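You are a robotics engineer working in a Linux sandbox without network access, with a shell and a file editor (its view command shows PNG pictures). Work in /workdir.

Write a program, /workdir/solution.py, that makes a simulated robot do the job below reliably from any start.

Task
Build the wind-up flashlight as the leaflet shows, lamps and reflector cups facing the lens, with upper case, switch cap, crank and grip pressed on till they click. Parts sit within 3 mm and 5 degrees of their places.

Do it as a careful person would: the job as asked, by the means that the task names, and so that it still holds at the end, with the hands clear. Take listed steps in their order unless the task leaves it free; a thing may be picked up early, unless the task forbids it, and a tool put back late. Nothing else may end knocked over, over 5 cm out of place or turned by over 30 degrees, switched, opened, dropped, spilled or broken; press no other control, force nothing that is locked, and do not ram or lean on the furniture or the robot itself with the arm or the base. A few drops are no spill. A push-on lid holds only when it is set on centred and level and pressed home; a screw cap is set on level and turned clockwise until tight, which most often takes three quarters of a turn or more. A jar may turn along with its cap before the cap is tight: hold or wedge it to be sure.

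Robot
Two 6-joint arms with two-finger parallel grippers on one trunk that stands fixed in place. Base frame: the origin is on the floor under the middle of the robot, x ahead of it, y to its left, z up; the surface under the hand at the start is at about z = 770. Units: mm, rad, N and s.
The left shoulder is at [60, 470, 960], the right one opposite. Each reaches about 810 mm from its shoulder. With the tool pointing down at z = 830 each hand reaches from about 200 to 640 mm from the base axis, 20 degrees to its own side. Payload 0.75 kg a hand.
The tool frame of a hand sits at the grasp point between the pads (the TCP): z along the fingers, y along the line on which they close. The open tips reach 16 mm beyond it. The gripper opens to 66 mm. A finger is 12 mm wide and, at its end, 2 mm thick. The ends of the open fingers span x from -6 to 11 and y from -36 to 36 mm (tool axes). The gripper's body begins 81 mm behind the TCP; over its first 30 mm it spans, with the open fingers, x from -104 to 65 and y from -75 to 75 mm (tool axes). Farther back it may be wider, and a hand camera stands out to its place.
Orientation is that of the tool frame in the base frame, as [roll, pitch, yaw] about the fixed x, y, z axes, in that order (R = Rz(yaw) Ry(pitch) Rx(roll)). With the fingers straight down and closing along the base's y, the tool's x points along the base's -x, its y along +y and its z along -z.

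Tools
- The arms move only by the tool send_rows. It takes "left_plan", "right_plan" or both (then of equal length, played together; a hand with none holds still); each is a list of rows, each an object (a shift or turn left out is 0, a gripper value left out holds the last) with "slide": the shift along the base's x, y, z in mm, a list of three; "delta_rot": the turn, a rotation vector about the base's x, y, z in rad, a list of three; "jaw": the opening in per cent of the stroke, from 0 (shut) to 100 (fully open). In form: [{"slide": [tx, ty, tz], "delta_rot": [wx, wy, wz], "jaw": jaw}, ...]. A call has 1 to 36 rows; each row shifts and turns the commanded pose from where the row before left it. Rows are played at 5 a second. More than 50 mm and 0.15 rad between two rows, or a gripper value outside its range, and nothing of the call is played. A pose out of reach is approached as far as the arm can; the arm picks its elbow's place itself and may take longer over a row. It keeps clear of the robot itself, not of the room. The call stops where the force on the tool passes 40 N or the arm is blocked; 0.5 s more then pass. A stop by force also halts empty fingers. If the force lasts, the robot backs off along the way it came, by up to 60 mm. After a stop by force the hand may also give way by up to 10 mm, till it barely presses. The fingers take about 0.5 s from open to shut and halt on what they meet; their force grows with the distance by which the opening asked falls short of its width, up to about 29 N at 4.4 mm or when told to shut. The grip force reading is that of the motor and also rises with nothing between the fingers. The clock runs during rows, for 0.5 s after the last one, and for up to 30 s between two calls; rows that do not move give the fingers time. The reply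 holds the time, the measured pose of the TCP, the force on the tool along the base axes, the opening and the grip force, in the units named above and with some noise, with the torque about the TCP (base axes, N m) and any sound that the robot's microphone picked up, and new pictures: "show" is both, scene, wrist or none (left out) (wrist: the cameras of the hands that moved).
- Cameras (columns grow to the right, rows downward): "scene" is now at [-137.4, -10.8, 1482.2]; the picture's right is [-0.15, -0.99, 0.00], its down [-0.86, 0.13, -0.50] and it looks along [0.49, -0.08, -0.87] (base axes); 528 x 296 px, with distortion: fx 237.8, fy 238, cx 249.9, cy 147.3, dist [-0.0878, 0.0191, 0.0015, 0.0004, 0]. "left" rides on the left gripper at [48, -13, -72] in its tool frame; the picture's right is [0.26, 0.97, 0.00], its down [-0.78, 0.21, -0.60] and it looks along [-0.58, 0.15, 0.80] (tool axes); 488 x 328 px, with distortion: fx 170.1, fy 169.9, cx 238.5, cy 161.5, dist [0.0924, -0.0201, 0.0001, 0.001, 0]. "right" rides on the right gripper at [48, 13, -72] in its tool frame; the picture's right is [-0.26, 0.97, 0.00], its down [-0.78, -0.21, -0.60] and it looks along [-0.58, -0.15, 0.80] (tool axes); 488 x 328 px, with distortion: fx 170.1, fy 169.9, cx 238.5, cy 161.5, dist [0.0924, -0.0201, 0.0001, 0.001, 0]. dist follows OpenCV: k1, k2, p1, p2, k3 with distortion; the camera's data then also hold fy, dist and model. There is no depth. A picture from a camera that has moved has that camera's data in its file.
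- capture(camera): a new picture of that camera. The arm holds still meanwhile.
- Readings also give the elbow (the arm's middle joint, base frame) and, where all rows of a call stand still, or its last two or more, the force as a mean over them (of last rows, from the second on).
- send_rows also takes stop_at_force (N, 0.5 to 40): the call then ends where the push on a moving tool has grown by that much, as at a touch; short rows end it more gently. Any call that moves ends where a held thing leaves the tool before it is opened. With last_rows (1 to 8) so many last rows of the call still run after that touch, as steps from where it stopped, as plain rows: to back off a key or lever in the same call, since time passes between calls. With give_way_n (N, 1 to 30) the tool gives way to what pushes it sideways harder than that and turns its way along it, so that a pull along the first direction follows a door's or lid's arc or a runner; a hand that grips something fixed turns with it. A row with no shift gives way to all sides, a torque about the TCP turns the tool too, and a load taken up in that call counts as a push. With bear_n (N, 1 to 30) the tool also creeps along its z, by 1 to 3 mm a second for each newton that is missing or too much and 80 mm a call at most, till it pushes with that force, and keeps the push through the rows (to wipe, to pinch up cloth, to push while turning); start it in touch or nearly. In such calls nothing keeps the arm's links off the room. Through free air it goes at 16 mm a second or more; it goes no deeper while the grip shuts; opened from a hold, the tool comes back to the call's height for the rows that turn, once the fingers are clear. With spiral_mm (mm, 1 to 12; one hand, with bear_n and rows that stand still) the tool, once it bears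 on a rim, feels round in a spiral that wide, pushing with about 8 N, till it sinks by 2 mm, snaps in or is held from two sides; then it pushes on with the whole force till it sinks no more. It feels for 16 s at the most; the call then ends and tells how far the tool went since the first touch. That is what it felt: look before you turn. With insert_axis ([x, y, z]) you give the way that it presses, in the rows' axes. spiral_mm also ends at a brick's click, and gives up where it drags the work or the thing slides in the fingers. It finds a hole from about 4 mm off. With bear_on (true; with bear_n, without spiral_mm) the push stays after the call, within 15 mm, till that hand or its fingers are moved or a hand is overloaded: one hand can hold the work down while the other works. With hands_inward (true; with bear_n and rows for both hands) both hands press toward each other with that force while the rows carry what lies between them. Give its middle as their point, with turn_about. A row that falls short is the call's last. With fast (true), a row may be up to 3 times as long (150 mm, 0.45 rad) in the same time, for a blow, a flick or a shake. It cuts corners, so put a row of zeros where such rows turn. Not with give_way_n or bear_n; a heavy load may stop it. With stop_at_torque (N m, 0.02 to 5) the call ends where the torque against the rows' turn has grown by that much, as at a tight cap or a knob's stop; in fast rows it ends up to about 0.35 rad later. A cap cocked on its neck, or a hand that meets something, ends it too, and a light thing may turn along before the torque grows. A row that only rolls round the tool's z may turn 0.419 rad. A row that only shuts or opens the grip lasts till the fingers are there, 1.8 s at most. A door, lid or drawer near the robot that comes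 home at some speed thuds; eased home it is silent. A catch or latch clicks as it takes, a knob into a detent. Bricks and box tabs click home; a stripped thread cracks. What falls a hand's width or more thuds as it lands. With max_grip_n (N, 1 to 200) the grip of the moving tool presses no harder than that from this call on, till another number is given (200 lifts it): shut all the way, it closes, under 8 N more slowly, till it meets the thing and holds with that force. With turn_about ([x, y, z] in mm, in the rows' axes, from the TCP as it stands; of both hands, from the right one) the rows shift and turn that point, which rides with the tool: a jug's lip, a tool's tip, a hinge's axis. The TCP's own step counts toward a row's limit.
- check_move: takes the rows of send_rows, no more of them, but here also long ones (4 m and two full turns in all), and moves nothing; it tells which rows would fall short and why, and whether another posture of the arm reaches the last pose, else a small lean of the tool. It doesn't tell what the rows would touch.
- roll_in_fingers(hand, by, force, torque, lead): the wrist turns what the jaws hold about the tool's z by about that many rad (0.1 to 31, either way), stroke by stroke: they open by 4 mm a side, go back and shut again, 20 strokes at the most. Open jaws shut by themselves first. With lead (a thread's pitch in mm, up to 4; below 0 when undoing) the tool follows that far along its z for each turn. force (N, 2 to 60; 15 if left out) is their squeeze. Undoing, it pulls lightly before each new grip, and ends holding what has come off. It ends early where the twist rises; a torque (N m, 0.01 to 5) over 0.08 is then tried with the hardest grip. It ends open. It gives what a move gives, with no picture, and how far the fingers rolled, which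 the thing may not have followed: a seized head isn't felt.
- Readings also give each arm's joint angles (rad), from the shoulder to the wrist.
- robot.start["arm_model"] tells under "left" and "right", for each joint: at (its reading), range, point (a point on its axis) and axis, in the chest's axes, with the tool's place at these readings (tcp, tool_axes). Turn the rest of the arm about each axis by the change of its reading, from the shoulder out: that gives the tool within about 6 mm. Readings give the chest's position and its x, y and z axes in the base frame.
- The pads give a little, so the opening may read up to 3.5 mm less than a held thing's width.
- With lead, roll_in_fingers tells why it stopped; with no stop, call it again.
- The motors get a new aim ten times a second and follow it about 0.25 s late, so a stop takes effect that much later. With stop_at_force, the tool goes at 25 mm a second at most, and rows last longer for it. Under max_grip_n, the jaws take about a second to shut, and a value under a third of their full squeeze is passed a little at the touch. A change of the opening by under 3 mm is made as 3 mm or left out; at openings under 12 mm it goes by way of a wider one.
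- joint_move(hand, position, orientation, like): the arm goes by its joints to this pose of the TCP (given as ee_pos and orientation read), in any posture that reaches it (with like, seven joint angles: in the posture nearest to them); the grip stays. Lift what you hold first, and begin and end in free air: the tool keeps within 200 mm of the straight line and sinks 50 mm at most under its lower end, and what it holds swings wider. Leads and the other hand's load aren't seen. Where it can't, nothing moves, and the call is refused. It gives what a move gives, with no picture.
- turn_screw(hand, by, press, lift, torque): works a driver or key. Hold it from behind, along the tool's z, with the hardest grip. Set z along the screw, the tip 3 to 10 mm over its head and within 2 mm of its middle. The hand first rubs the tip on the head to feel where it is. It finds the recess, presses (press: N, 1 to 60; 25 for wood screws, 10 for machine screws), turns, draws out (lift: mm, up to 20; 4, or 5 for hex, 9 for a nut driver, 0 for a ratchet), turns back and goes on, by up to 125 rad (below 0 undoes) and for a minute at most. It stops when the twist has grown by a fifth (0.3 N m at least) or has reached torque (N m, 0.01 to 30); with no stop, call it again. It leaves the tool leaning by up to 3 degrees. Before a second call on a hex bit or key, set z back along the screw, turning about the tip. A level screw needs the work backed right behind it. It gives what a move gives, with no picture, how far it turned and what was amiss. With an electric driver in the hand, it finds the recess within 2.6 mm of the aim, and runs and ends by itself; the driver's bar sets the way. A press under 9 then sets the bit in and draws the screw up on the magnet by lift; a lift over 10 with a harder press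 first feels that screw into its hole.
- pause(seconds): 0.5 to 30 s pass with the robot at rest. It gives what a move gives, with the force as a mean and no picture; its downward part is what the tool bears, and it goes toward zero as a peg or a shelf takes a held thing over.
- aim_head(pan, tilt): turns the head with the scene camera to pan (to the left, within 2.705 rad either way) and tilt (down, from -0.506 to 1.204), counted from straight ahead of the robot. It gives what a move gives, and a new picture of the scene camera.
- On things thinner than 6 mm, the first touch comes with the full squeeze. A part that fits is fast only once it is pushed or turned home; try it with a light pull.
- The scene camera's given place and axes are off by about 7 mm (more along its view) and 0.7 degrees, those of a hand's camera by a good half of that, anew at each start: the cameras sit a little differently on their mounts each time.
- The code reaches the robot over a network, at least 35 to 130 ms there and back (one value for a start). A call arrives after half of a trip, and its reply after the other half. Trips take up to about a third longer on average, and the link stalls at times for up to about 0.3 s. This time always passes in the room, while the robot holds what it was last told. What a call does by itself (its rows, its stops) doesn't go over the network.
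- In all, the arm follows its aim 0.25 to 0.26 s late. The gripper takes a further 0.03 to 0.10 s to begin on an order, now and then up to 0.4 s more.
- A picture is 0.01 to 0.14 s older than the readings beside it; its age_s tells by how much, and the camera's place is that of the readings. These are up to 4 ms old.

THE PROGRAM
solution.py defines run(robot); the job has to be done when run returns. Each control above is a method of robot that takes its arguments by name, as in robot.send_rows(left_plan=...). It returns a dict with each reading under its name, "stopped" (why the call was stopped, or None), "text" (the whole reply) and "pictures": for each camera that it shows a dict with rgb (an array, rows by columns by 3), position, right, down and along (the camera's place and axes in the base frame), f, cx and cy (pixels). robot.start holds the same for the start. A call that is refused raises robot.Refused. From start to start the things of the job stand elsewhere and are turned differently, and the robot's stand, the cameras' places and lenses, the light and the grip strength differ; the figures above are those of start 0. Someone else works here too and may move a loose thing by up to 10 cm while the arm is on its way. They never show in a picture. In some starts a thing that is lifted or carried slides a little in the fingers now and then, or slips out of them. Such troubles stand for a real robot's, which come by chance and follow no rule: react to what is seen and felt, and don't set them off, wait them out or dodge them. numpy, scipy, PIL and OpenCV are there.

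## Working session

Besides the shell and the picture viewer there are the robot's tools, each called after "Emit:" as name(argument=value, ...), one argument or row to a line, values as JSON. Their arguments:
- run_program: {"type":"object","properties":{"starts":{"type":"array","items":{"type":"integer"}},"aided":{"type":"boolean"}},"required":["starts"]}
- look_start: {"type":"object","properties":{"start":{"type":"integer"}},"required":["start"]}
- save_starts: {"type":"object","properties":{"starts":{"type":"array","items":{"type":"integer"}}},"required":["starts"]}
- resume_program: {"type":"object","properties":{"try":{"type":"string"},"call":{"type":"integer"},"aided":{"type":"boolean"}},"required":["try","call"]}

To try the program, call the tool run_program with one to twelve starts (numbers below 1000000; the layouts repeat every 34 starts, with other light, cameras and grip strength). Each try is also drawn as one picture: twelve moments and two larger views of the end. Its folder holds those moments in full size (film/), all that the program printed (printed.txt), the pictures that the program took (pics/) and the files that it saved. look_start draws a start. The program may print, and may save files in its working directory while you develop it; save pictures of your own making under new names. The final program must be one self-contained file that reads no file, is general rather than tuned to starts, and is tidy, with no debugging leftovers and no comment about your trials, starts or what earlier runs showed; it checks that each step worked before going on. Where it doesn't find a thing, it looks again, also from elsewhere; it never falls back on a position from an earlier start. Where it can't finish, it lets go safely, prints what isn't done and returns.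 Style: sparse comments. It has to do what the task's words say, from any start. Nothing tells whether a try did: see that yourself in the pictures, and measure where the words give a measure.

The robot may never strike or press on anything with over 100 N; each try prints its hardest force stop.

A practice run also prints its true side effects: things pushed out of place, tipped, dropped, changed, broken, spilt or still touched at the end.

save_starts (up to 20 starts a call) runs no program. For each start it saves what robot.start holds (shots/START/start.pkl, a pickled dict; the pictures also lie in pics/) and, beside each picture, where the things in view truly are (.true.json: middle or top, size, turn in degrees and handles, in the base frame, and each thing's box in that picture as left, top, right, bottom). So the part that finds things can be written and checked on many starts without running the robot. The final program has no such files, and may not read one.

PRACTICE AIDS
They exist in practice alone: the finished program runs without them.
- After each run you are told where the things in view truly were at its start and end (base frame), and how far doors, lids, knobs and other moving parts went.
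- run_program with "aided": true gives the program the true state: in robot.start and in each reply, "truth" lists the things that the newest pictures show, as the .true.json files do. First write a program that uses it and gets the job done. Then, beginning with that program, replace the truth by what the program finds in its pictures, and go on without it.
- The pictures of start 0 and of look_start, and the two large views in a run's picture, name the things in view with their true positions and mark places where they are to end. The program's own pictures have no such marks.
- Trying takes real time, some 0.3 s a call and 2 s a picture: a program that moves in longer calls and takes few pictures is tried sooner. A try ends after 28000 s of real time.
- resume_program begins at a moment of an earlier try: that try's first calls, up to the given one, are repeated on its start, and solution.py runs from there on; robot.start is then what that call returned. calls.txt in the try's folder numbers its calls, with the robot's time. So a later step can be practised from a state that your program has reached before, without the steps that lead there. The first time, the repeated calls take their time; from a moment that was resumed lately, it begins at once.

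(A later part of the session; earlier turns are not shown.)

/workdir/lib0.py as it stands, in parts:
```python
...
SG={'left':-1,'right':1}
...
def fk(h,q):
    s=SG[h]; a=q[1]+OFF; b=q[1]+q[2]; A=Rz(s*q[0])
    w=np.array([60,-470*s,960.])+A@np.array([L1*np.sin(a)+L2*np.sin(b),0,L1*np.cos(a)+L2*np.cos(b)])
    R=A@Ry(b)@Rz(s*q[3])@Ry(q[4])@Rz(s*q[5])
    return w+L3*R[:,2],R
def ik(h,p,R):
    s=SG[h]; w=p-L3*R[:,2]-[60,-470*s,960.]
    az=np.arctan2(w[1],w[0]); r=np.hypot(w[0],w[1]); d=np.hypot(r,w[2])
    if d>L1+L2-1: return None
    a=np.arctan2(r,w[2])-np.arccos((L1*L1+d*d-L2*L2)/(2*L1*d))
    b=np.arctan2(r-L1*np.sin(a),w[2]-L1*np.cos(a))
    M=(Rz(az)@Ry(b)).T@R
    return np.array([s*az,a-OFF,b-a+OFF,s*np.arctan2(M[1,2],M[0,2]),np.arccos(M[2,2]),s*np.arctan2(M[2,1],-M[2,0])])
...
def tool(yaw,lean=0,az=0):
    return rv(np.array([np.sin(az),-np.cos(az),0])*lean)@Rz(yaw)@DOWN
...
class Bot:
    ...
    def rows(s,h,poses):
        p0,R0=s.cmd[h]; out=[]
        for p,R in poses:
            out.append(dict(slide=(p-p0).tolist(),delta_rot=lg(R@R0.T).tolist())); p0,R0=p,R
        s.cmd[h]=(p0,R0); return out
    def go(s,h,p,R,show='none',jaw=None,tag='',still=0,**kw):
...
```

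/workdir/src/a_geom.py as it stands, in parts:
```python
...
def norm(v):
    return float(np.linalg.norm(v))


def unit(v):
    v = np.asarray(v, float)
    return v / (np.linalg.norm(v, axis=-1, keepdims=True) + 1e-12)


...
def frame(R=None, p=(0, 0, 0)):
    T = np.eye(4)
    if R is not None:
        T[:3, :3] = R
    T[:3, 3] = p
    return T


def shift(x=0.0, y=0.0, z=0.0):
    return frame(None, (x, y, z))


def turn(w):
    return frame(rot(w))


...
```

```bash
cd /workdir; export OMP_NUM_THREADS=1 OPENBLAS_NUM_THREADS=1; cat > src/e_kinematics.py <<'E'


# ---------------------------------------------------------------- kinematics

JOINTS = [0, 1, 3, 4, 5, 6]
LOWEST = np.array([-3.05, -1.81, 0.035, -3.05, -1.83, -3.05])
HIGHEST = np.array([3.05, 1.22, 3.10, 3.05, 2.19, 3.05])
ELBOW, FOREARM, HAND = np.array([59.6, 0, 300]), 300.0, 199.8
UPPER, KINK = norm(ELBOW), np.arctan2(ELBOW[0], ELBOW[2])
DOWN = np.diag([-1.0, 1, -1])


def shoulder(side):
    return np.array([60.0, -470 * side, 960])


def chain(side, q):
    """The frames of the six joints and of the tool, and the Jacobian. side: 1 right, -1 left."""
    axes = [EZ * side, EY, EY, EZ * side, EY, EZ * side]
    T, frames = shift(*shoulder(side)), []
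    for axis, a, link in zip(axes, q, (0, ELBOW, 0, EZ * FOREARM, 0, EZ * HAND)):
        frames.append(T @ turn(axis * a))
        T = frames[-1] @ frame(None, link)
    frames = np.array(frames + [T])
    axes = np.einsum('nij,nj->ni', frames[:6, :3, :3], axes)
    return frames, np.c_[np.cross(axes, T[:3, 3] - frames[:6, :3, 3]), axes].T


def forward(side, q):
    return chain(side, q)[0][6]


def backward(side, T):
    """Joint angles for one or many tool poses, and the distances from the shoulder to the wrist."""
    R = T[..., :3, :3]
    w = T[..., :3, 3] - HAND * R[..., 2] - shoulder(side)
    waist, out, far = np.arctan2(w[..., 1], w[..., 0]), np.hypot(w[..., 0], w[..., 1]), np.linalg.norm(w, axis=-1)
    a = np.arctan2(out, w[..., 2]) - np.arccos(np.clip((UPPER ** 2 + far ** 2 - FOREARM ** 2) / (2 * UPPER * far), -1, 1))
    b = np.arctan2(out - UPPER * np.sin(a), w[..., 2] - UPPER * np.cos(a))
    c, s, cb, sb = np.cos(waist), np.sin(waist), np.cos(b), np.sin(b)
    M = np.moveaxis(np.array([[c * cb, s * cb, -sb], [-s, c, 0 * c], [c * sb, s * sb, cb]]), (0, 1), (-2, -1)) @ R
    q = [side * waist, a - KINK, b - a + KINK, side * np.arctan2(M[..., 1, 2], M[..., 0, 2]),
         np.arccos(np.clip(M[..., 2, 2], -1, 1)), side * np.arctan2(M[..., 2, 1], -M[..., 2, 0])]
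    return np.stack(q, -1), far


def read_joints(name, reply):
    """The coarse joint readings, refined by the finer reading of the tool's place."""
    side = 1 if name == 'right' else -1
    q = np.array(reply[name + '_joint angles'])[JOINTS]
    frames, J = chain(side, q)
    T = frame(Rotation.from_euler('xyz', reply[name + '_orientation']).as_matrix(), reply[name + '_ee_pos'])
    w = np.repeat([0.07, 0.0012], 3) ** -2.0
    return q + np.linalg.solve(J.T @ (w[:, None] * J) + np.eye(6) / 0.0005 ** 2, J.T @ (w * gap(T, frames[6])))


def loads(side, q):
    """The torques at the joints (columns) of unit weights at unit levers along the links."""
    frames, J = chain(side, q)
    levers = [frames[1, :3, :3] @ unit(ELBOW), frames[2, :3, 2], frames[4, :3, 2], frames[5, :3, 0]]
    return np.cross(levers, -EZ) @ J[3:] * (np.arange(6) <= np.array([1, 2, 4, 5])[:, None])
E
cat > t8.py <<'E'
from dev import *
from scipy.optimize import least_squares
np.set_printoptions(precision=1)
A=np.array([10,26,20,10,12,10])
for s in(7,8,12):
    log,S=pickle.load(open(f'runs/010_start{s}/log.pkl','rb'))
    for h in('left','right'):
        sd=1 if h=='right' else -1
        E=[e for e in log if e[0]==h]; E=[e for k,e in enumerate(E) if k%3]
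        Q=np.array([read_joints(h,e[4]) for e in E]); Q2=np.array([read_joints(h,e[5]) for e in E]); d=np.array([e[2] for e in E])
        T=np.array([forward(sd,e[3]) for e in E]); B=np.array([loads(sd,q) for q in Q])
        moved=np.repeat((Q[0::2]-Q[1::2])*d[0::2]*1e3,2,0)
        def ee(x):
            T2=T.copy(); T2[:,:3,3]+=x[:3]; return (Q-backward(sd,T2)[0])*1e3
        def res(x):
            g=np.einsum('nkj,k->nj',B,np.r_[x[3:5],1,x[5]])
            return ee(x)-g*x[6:12]+d*(x[12:18]+x[18:24]*abs(g))
        f=least_squares(lambda x:np.r_[res(x).ravel(),x[6],x[18:24]*[1,.1,.1,.1,.1,1],x[11]*.01],np.r_[0,0,5,8,8,0,np.ones(6),np.zeros(12)],loss='soft_l1'); x=f.x
        print(s,h,'dp',x[:3],'m',x[3:6],'C',x[6:12].round(2),'w',x[12:18],'wg',x[18:24]*10,'\n    sd',res(x).std(0),'creep',((Q2-Q)*d).mean(0)*1e3,'half band',(A-moved/2).mean(0),(A-moved/2).std(0))
E
python3 t8.py
```

```text
7 left dp [-1.1 -0.6  7.5] m [ 364.2 1990.3   30.4] C [ 0.   0.   0.   0.2  0.1 -0.6] w [  3.4 -11.1   4.2   1.4   3.3   3.8] wg [  0.    0.1   0.    1.2  -0.8 -10.7] 
    sd [2.4 3.4 3.7 5.1 3.4 6.6] creep [ 0.1  0.4  0.5  0.   0.2 -0.1] half band [ 3.3 12.7  7.2  4.5  2.2 -0.2] [1.3 3.1 2.2 4.9 1.9 7. ]
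7 right dp [ 1.9 -0.9  8.8] m [ 3.5  4.8 -1.5] C [ -0.    3.6   0.2  10.   10.3 -36.8] w [ 2.   6.6 16.4  1.3 11.5  3.7] wg [ -0.   10.2 -14.2  -0.2 -97.6   4. ] 
    sd [ 5.6  4.5  9.4  8.5  7.3 12. ] creep [0.4 0.8 1.1 0.6 0.1 0.7] half band [ 2.7 12.9  8.1  3.3  3.3  4.6] [1.6 3.4 2.2 2.5 2.9 3.2]
8 left dp [-0.3 -1.   9.1] m [56.5 69.9  1. ] C [  0.    0.2   0.1   7.    3.  -32.2] w [ 2.9  2.6 28.2  2.   3.   0.6] wg [  0.    1.2  -3.6   9.7 -23.    4.8] 
    sd [3.1 3.5 3.1 5.3 4.3 4.9] creep [-0.   0.4  0.6 -0.3  0.6  1.1] half band [ 2.5 11.7  6.   1.8  2.7  1.6] [1.5 2.5 2.1 2.5 2.4 2.6]
8 right dp [1.  0.1 9.8] m [0.9 1.  0.4] C [  0.   13.1   3.4  18.5   5.6 -27. ] w [ 2.4 -0.8 14.5 -0.8  3.1  0.6] wg [  0.   88.8 -55.2  51.3  11.9  -1.3] 
    sd [3.4 2.7 7.3 4.9 7.8 6.8] creep [ 0.2  0.5  1.1  0.1 -0.1  0.1] half band [ 1.6 13.6  8.   0.   2.9 -0.1] [2.2 3.6 2.3 3.1 2.2 5.4]
12 left dp [ 0.6 -0.7 12.3] m [ 551.5 1110.3    0.4] C [ -0.    0.    0.   15.2   5.4 -31.8] w [ 3.2 -3.2  1.1 -1.5  3.9  2.2] wg [ -0.    0.1   0.1 110.   -5.8  -2.3] 
    sd [3.3 3.6 4.7 4.2 5.3 5.7] creep [0.1 0.8 0.6 0.1 0.5 0.1] half band [ 3.1 12.   6.5  1.7  3.9  2.1] [1.1 3.1 2.5 2.8 2.1 3.1]
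12 right dp [0.9 0.1 8.3] m [13.3 12.   0.5] C [  0.    1.2   0.5   7.1   6.4 -29.3] w [ 2.4  4.1 19.5 -0.4  1.7  3.1] wg [ -0.    5.2 -11.4 106.6  49.6  -0.6] 
    sd [2.  2.8 5.  3.4 4.8 4.2] creep [0.2 0.6 0.8 0.5 0.2 0.3] half band [ 2.7 12.9  7.4  2.4  3.4  2.3] [1.3 3.1 2.3 2.1 2.6 2.6]
```

```bash
cd /workdir; export OMP_NUM_THREADS=1 OPENBLAS_NUM_THREADS=1; cat > t8b.py <<'E'
from dev import *
np.set_printoptions(precision=1,formatter={'float':lambda x:'%6.1f'%x})
log,S=pickle.load(open(f'runs/010_start7/log.pkl','rb'))
h='left'; sd=-1
for e in [e for e in log if e[0]==h]:
    q=read_joints(h,e[4]); T=forward(sd,e[3]); T[2,3]+=8; c=backward(sd,T)[0]
    print(e[1],''.join('+' if x>0 else '-' for x in e[2]),(q-c)*1e3,gap(forward(sd,q),T)*[1,1,1,1e3,1e3,1e3],(e[3]*57).round(0).astype(int))
print(e[4]['text'])
E
python3 t8b.py | head -40
```

```text
1 -+--++ [   5.2    6.6   16.7   -5.0  -10.8    3.5] [  -4.7    1.2   -6.4    8.7   10.0   -4.1] [ 25  -5 133   5  37 146]
1 +-++-- [   0.9   23.6    2.9  -13.0   -3.6   15.1] [  -1.2    2.1   -8.0   16.3   18.5    6.1] [ 26  -8 135   6  36 145]
1 -+--++ [   4.8    5.1   17.4    3.8  -10.8   -5.5] [  -5.2    0.4   -6.0    3.8   10.9   -7.1] [ 25  -5 133   5  37 146]
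2 --+--- [  -0.9   23.1   -1.7   11.8    5.8  -19.6] [  -1.1   -0.7   -5.5    6.5   15.0  -10.2] [  34  -15  147   59   30 -123]
2 ++-+++ [  -1.8    5.9   13.6    4.6   -2.6  -11.9] [  -3.1    3.0   -5.7   10.0    8.5   -2.7] [  35  -12  145   60   31 -122]
2 --+--- [   2.4   22.9   -0.9    9.8    1.6  -10.5] [  -1.4   -0.9   -5.8    7.6   17.1   -5.1] [  34  -15  147   59   30 -123]
3 ++-+-+ [  -3.3   14.8    3.2   -0.3    9.5   -3.8] [   1.0    4.1   -9.0   27.5    6.2    3.5] [ 74  36  68 -24  70 -58]
3 --+-+- [   3.4   41.8   -3.9    7.8   -2.9   -5.9] [  -3.0   -1.0  -21.4   34.0   17.9   -8.1] [ 73  33  70 -25  72 -59]
3 ++-+-+ [  -0.8    9.1   11.5   -0.8    2.4    1.4] [  -0.5    3.9   -8.4   21.6    5.2    2.8] [ 74  36  68 -24  70 -58]
4 ---+++ [   5.7   34.0    8.2   -1.6    5.2   -5.1] [  -4.7    1.0  -18.8   34.4   32.3  -11.5] [  42    6  110    6   35 -160]
4 +++--- [  -0.5    6.5    0.2   -0.8    1.2   -0.2] [  -0.2    0.6   -3.1    6.0    5.3   -0.2] [  43    9  112    5   34 -161]
4 ---+++ [   8.1   32.6   11.6  -13.0   -0.2    7.1] [  -4.6    1.3  -19.0   36.2   27.1   -7.5] [  42    6  110    6   35 -160]
5 --++-+ [   5.7   29.3    2.6   -2.0    0.5   -3.5] [  -3.1   -0.0  -17.3   31.4   11.5   -9.1] [ 64  31  73 -19  56  18]
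5 ++--+- [  -1.9    0.7   24.0    0.4   -6.5    8.5] [  -1.4    5.0   -8.5   13.3    9.9    7.5] [ 65  34  71 -20  57  17]
5 --++-+ [   6.0   35.5    6.1   -1.6   -1.8   -3.4] [  -3.7    0.5  -22.0   38.0   15.2  -10.1] [ 64  31  73 -19  56  18]
6 -+-++- [   7.9    1.0   15.2   -2.2   -0.0    1.5] [  -5.8    0.1   -4.4    9.4   13.4   -7.4] [ 28  12 105   0  62 -77]
6 +-+--+ [  -4.8   27.1    0.1    8.8    3.7  -11.0] [  -1.7    1.2  -10.3    8.2   30.9   -2.2] [ 29   9 107  -1  61 -76]
6 -+-++- [   5.8   -0.1   19.2   -0.1   -4.4   -2.6] [  -6.0    0.7   -5.0    7.0   13.0   -8.4] [ 28  12 105   0  62 -77]
7 -++-++ [   6.3    1.2    3.4   -0.9    0.4    1.6] [  -2.5   -0.3   -1.4    4.4    2.5   -5.2] [ 52   6 113   0  56 157]
7 +--+-- [   1.2   27.2   13.1   -6.7    5.8    2.2] [  -3.0    5.2  -14.6   40.4   22.9   -1.8] [ 53   3 111   1  55 156]
7 -++-++ [   9.2    6.5   -3.7   -2.1    0.3    4.8] [  -1.9   -2.5   -1.4    3.4    0.7   -5.4] [ 52   6 113   0  56 157]
8 ----+- [  10.7   27.8    9.9   -2.7    3.0    6.0] [  -6.0    1.8  -11.9   30.8   26.2   -6.0] [ 46   1 119  -3  55 114]
8 ++++-+ [   1.2    0.8    2.2   -6.3   -1.2    3.3] [   0.0    0.9   -0.8    4.8   -2.6   -1.6] [ 47   4 122  -2  53 116]
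8 ----+- [   9.9   27.4    8.9   -3.3    2.9    7.7] [  -5.5    1.8  -11.5   29.9   24.8   -3.7] [ 46   1 119  -3  55 114]
9 ++-+-+ [   3.8   -1.0   17.2  -17.3   -0.3   15.4] [  -4.2    4.9   -5.7   17.3    6.8   -1.8] [ 52  -3 134  24  18  53]
9 --+-+- [   6.8   16.4    4.0   -0.0   -7.3    2.7] [  -2.3   -0.2   -6.5   11.0    8.4   -2.5] [ 51  -6 136  23  19  51]
9 ++-+-+ [   4.1   -2.2   16.1  -30.0    2.1   31.7] [  -3.9    5.4   -5.3   19.3    7.3    2.8] [ 52  -3 134  24  18  53]
10 --+-++ [   7.1   28.8    1.7    0.8   -4.7   -4.0] [  -3.4   -0.6  -12.4   19.8   15.9  -10.0] [ 50  13 106   9  51 160]
10 ++-+-- [  -0.3    2.8   17.8   -5.5    1.5    2.4] [  -3.4    5.8   -6.6   20.2   10.5   -0.3] [ 51  16 104  10  50 158]
10 --+-++ [   7.6   26.8    2.0   -8.5   -0.1    9.4] [  -3.1    0.9  -11.9   26.9   14.2   -2.4] [ 50  13 106   9  51 160]
time: 114.0
left_ee_pos: [304.4, 132.2, 890.5]
left_orientation: [3.061, -0.157, -1.129]
left_contact_force: [3.7, -4.7, -1.3]
left_moment: [-0.08, 0.01, -0.01]
left_width: 66.0
left_grasp_force: 0.1
left_joint angles: [0.89, 0.243, 0.0, 1.85, 0.145, 0.92, 2.813]
left_elbow: [141.9, 369.0, 1237.0]
right_ee_pos: [250.8, -330.5, 1001.9]
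```

```bash
cd /workdir; cat > solution.py <<'E'
import sys; sys.path.insert(0,'/workdir')
from lib0 import *
def run(robot):
    b=Bot(robot); log=[]
    for h in SG: b.cmd[h]=(b.cmd[h][0],DOWN)
    b.go('right',[250,-330,1000],DOWN); h='left'
    p=np.array([420,100,900.]); R=tool(-45*D,20*D,-45*D); b.go(h,p,R); q=ik(h,p,R)
    def to(qs,tag):
        r=robot.send_rows(**{h+'_plan':b.rows(h,[fk(h,x) for x in qs])}); log.append((tag,qs[-1],r))
    s=np.array([1,1,1,1,-1,1]); A=np.array([10,26,20,10,12,10])*1e-3
    q=q+s*A*1.5; to([q],'load')
    for st,n in((.4,14),(1,10),(3,8)):
        for k in range(n): q=q+s*st*1e-3; to([q],'step%g'%st)
    for k in range(8):
        to([q-s*A]*2,'jumpA'); to([q+s*A]*2,'jumpB')
    for k in range(5):
        to([q-s*A*t for t in(0,.5,.7,.8,.9,1)],'slowA'); to([q+s*A*t for t in(0,.5,.7,.8,.9,1)],'slowB')
    for k in range(6): to([q+s*A],'still')
    pickle.dump(log,open('log.pkl','wb'))
E
cat > t8b.py <<'E'
from dev import *
np.set_printoptions(precision=1,formatter={'float':lambda x:'%6.1f'%x})
log=pickle.load(open(sorted(glob.glob('runs/*/log.pkl'))[-1],'rb'))
h='left'; sd=-1
for tag,c,r in log[:33]+log[33:49:2]+log[34:49:2]+log[49:59:2]+log[50:59:2]+log[59:]:
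    q=read_joints(h,r); T=forward(sd,c); T[2,3]+=8; c=backward(sd,T)[0]
    print(tag,(q-c)*1e3,gap(forward(sd,q),T)*[1,1,1,1e3,1e3,1e3])
E
```

```text
(no output)
```

Emit:
run_program(
  starts=[7],
)

```text
start 7: the program ran to its end; ended at 69 s after 67 calls; force stops 0; side effects: none; picture: runs/011_start7/film.png
truly, at the start (base frame, mm): dynamo middle [406.0, 177.0, 791.0], turned 98.0 degrees; storage cell middle [572.0, 334.0, 780.0], turned 137.0 degrees; small gear middle [536.0, 208.0, 788.0], turned -78.0 degrees; middle gear middle [463.0, 129.0, 786.0], turned 22.0 degrees; drive gear middle [502.0, 283.0, 792.0], turned 77.0 degrees; triple reflector middle [644.0, -250.0, 776.0], turned -27.0 degrees; upper case middle [460.0, 20.0, 792.0], turned -90.0 degrees; winding crank middle [435.0, -87.0, 786.0], turned 14.0 degrees; crank grip middle [408.0, -27.0, 786.0], turned -6.0 degrees; new white battery middle [412.0, 430.0, 798.0], turned 147.0 degrees; dead battery middle [448.0, 430.0, 798.0], turned 147.0 degrees; new white battery middle [412.0, 475.0, 798.0], turned 147.0 degrees; dead battery middle [448.0, 475.0, 798.0], turned 147.0 degrees; assembly board middle [510.0, 20.0, 779.0], turned -90.0 degrees; battery stand middle [430.0, 475.0, 781.0], turned -90.0 degrees; lower case middle [570.0, 20.0, 796.0], turned -90.0 degrees
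truly, at the end (base frame, mm): dynamo middle [406.0, 177.0, 791.0], turned 98.0 degrees; storage cell middle [631.0, 13.0, 780.0], turned 65.0 degrees; storage cell middle [572.0, 334.0, 780.0], turned 137.0 degrees; small gear middle [536.0, 208.0, 788.0], turned -78.0 degrees; middle gear middle [463.0, 129.0, 786.0], turned 22.0 degrees; drive gear middle [502.0, 283.0, 792.0], turned 77.0 degrees; triple reflector middle [644.0, -250.0, 776.0], turned -27.0 degrees; upper case middle [460.0, 20.0, 792.0], turned -90.0 degrees; winding crank middle [435.0, -87.0, 786.0], turned 14.0 degrees; crank grip middle [408.0, -27.0, 786.0], turned -6.0 degrees; assembly board middle [510.0, 20.0, 779.0], turned -90.0 degrees; lower case middle [570.0, 20.0, 796.0], turned -90.0 degrees; new white battery middle [412.0, 430.0, 798.0], turned 147.0 degrees; dead battery middle [448.0, 430.0, 798.0], turned 147.0 degrees; new white battery middle [412.0, 475.0, 798.0], turned 147.0 degrees; battery stand middle [430.0, 475.0, 781.0], turned -90.0 degrees
```

```bash
cd /workdir; python3 t8b.py
```

```text
load [  -2.8   13.0   -5.7    2.0    0.1   -9.2] [   1.3    0.2   -4.8    6.0    4.5   -5.1]
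step0.4 [  -3.2   13.1   -3.8    2.7   -1.5   -9.4] [   1.2    0.5   -5.3    5.9    5.1   -4.6]
step0.4 [  -3.8   12.7   -0.5    2.2   -4.3   -9.9] [   1.1    1.2   -6.0    6.3    4.7   -4.6]
step0.4 [  -3.8   13.2    0.4    2.0   -4.0  -10.2] [   0.9    1.5   -6.6    7.8    5.6   -5.1]
step0.4 [  -4.3   12.7    3.7    1.5   -7.4  -10.7] [   0.8    2.0   -7.2    7.7    4.8   -5.1]
step0.4 [  -3.7   12.3    4.3    0.8   -7.7   -9.2] [   0.6    1.9   -7.2    7.8    4.6   -4.7]
step0.4 [  -4.0   12.0    4.0    0.4   -7.3   -9.6] [   0.8    2.0   -7.0    8.0    4.2   -5.0]
step0.4 [  -2.8   11.9    5.6   -0.0   -7.0   -8.1] [   0.0    2.1   -7.4    9.2    5.4   -4.8]
step0.4 [  -3.0   11.5    6.1   -0.3   -7.9   -8.5] [   0.1    2.2   -7.3    8.9    4.6   -5.2]
step0.4 [  -2.1   11.3    7.8   -1.0  -10.5   -5.8] [  -0.2    2.0   -7.6    8.0    3.9   -3.8]
step0.4 [  -2.5   11.1    7.7   -1.4  -10.1   -6.2] [   0.0    2.2   -7.5    8.4    3.6   -4.0]
step0.4 [  -2.8   10.8    7.4   -1.8   -9.6   -6.6] [   0.2    2.3   -7.3    8.6    3.2   -4.3]
step0.4 [  -3.2   10.6    7.2   -2.2   -9.2   -7.1] [   0.3    2.5   -7.2    9.0    3.0   -4.5]
step0.4 [  -2.4   10.4    8.7   -2.3   -8.9   -5.6] [  -0.3    2.6   -7.5   10.0    4.3   -4.0]
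step0.4 [  -2.7   10.1    8.4   -2.7   -8.4   -6.0] [  -0.1    2.7   -7.3   10.2    3.9   -4.2]
step1 [  -3.7    9.1    8.4   -3.6   -9.3   -7.0] [   0.5    3.0   -6.8    9.6    1.7   -4.7]
step1 [  -3.8   10.2    6.9    1.3   -2.6   -8.1] [  -0.6    3.2   -7.2   11.3    9.0   -3.4]
step1 [  -4.0    9.5    5.8    0.3   -1.7   -7.3] [  -0.2    3.1   -6.5   11.1    7.9   -2.9]
step1 [  -2.6    8.5    4.8   -0.9   -2.5   -5.2] [  -0.2    2.4   -5.7    9.4    5.6   -2.8]
step1 [  -3.8    9.1    4.1   -1.9   -3.1   -6.2] [   0.5    2.7   -5.7    9.7    4.3   -3.0]
step1 [  -4.1    8.3    5.1   -2.6   -5.2   -5.2] [   0.8    2.8   -5.6    8.6    2.8   -2.1]
step1 [  -4.4   11.1    5.3    1.2   -3.1   -4.5] [   0.0    3.0   -7.1    9.8    8.8    0.8]
step1 [  -5.0   10.5    3.8    0.2   -0.7   -5.2] [   0.4    3.3   -6.5   10.8    8.3    0.2]
step1 [  -3.4   10.0    2.9   -0.6    0.3   -6.4] [  -0.0    2.7   -6.0   11.2    7.2   -3.1]
step1 [  -2.1    8.6    2.1   -1.7   -1.3   -4.3] [   0.1    1.8   -4.9    8.7    4.4   -2.8]
step3 [  -4.5    9.6   -0.6    2.4    1.6   -7.4] [   0.7    2.1   -4.7    7.7    7.1   -1.5]
step3 [  -1.8    7.8    3.3   -0.5   -2.4   -6.6] [  -0.2    1.7   -4.8    7.8    4.0   -4.8]
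step3 [  -3.4    9.9    2.5    1.7   -1.6   -8.4] [   0.1    2.1   -5.6    8.4    6.5   -3.9]
step3 [  -3.1    6.9    7.4   -1.2   -8.9   -7.7] [   0.3    2.3   -5.3    6.1    1.1   -4.7]
step3 [  -4.0    9.8    4.2    0.8   -5.8  -10.7] [   0.5    2.3   -5.9    7.3    3.6   -5.7]
step3 [  -5.3    8.9    1.2   -0.2   -2.4   -4.8] [   1.4    2.4   -4.7    6.6    3.9    0.6]
step3 [  -2.2    7.9    1.1   -2.9   -2.9   -3.0] [   0.7    1.5   -4.1    6.7    1.5   -2.0]
step3 [  -4.0    8.1    3.3   -0.8   -4.5   -5.8] [   0.8    2.3   -4.8    6.5    2.7   -1.9]
jumpA [  -1.0   33.3   15.9    9.1   -2.9  -11.4] [  -6.0    5.7  -21.4   31.2   34.0   -5.3]
jumpA [  -1.0   26.9   26.8   10.8   -9.1  -11.8] [  -7.5    7.0  -21.3   29.2   33.9   -4.5]
jumpA [   3.8   34.6   21.5    0.7  -10.6   -0.9] [  -7.4    5.5  -23.4   34.0   30.3   -4.0]
jumpA [   7.5   42.8    7.9   -1.3   -2.1   11.1] [  -7.2    2.7  -23.8   35.5   33.5    2.6]
jumpA [   1.4   43.4   15.5    5.6  -12.5   -7.7] [  -6.0    4.7  -25.8   32.9   32.4   -5.6]
jumpA [   6.5   41.4   11.8   -1.1   -6.0    9.2] [  -7.1    3.4  -24.1   34.7   32.5    2.0]
jumpA [   2.8   31.6   24.1    6.1  -12.3   -6.8] [  -7.8    5.5  -22.6   30.3   31.0   -5.8]
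jumpA [   4.3   35.7   15.6    1.9  -10.2    0.3] [  -6.5    3.8  -22.2   29.8   28.3   -2.7]
jumpB [  -5.1    6.2    4.4    0.7   -3.4  -13.1] [   0.7    2.9   -4.2    6.7    2.5   -7.2]
jumpB [  -4.1   -1.3   13.7    3.1   -9.9  -11.5] [  -0.6    3.2   -2.9    1.8    1.1   -4.8]
jumpB [  -0.5   11.0   -0.8   -2.3   -3.4   -0.6] [   0.2    0.8   -5.0    6.5    2.7   -1.2]
jumpB [   0.4   14.7   -6.2   -4.7   -0.8    2.6] [   0.6   -0.1   -5.4    8.1    2.6   -0.5]
jumpB [   3.5   12.3    2.9   -3.7  -10.4    2.7] [  -1.3   -0.2   -6.4    5.5    1.1   -2.4]
jumpB [   0.0   10.1    2.1    0.2   -3.4    0.5] [  -0.9    1.1   -5.4    6.6    5.8    0.7]
jumpB [   4.4    7.9    5.2   -3.3   -7.0    4.7] [  -2.3    0.2   -5.1    6.0    2.6   -1.4]
jumpB [  -0.3    3.5   11.4   -3.5  -10.2    0.9] [  -1.2    2.4   -4.6    5.5    0.8   -0.4]
slowA [   2.4   35.8   14.9    4.0   -9.1   -2.7] [  -6.0    4.1  -22.1   29.4   29.4   -2.7]
slowA [   1.1   36.6   15.0    8.0   -5.9   -6.7] [  -6.4    4.7  -22.6   30.7   33.9   -3.4]
slowA [   1.8   39.3   10.4    3.7   -0.4   -7.7] [  -6.1    4.7  -22.9   36.1   33.4   -7.4]
slowA [   0.2   37.0   11.2    5.7   -1.8   -7.9] [  -5.5    4.9  -21.9   32.8   32.7   -4.9]
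slowA [  -1.8   40.0   10.4    7.9   -2.1  -13.5] [  -5.0    5.3  -23.1   33.7   34.2   -7.2]
slowB [  -3.4   12.2    0.1    2.2   -3.1   -0.5] [   0.4    1.7   -5.8    6.0    7.2    4.3]
slowB [  -4.2    8.0    7.0    0.2   -9.8   -6.3] [   0.5    2.6   -5.5    4.7    2.0   -1.4]
slowB [  -5.6    6.8    2.7    0.3   -6.3   -7.4] [   1.7    2.3   -3.8    3.3    0.8   -1.1]
slowB [  -6.3    6.5    4.5    5.3   -6.3  -13.1] [   1.1    2.5   -4.2    2.3    3.7   -3.1]
slowB [  -7.6    7.2    4.8    3.3   -8.2  -13.1] [   1.9    3.0   -4.5    2.8    1.9   -2.8]
still [  -7.5    8.9    4.6    3.2   -4.5  -11.3] [   1.3    3.6   -5.4    6.5    5.5   -1.5]
still [  -7.5    8.9    4.8    3.2   -4.4  -11.3] [   1.2    3.7   -5.5    6.8    5.8   -1.5]
still [  -7.4    9.4    4.5    3.3   -4.0  -11.3] [   1.1    3.6   -5.7    7.2    6.3   -1.6]
still [  -7.3    9.7    4.8    3.1   -3.9  -11.3] [   1.0    3.7   -5.9    7.7    6.5   -1.7]
still [  -7.2    9.4    5.6    3.2   -4.6  -11.3] [   0.9    3.8   -6.0    7.6    6.5   -1.8]
still [  -7.7    9.8    5.6    3.0   -4.7  -11.3] [   1.0    4.0   -6.2    7.9    6.5   -1.4]
```

```bash
cd /workdir; ls; ls src; wc -l src/*.py dev.py lib0.py
```

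```text
__pycache__
bench.pkl
boot.py
calib_bench.py
calib_bench2.py
calib_case.py
calib_finger.py
case_cal.pkl
crops.py
dev.py
findcase.py
kin.py
kinfit.py
layouts.json
lib0.py
mont.py
pics
runs
shots
solution.py
src
start0
t1.py
t10.py
t2.py
t3.py
t4.py
t5.py
t6.py
t7.py
t8.py
t8b.py
t9.py
tab.py
up.py
v
a_geom.py
b_shape.py
c_view.py
d_models.py
e_kinematics.py
   78 src/a_geom.py
  119 src/b_shape.py
  195 src/c_view.py
   10 src/d_models.py
   61 src/e_kinematics.py
   85 dev.py
   64 lib0.py
  612 total
```

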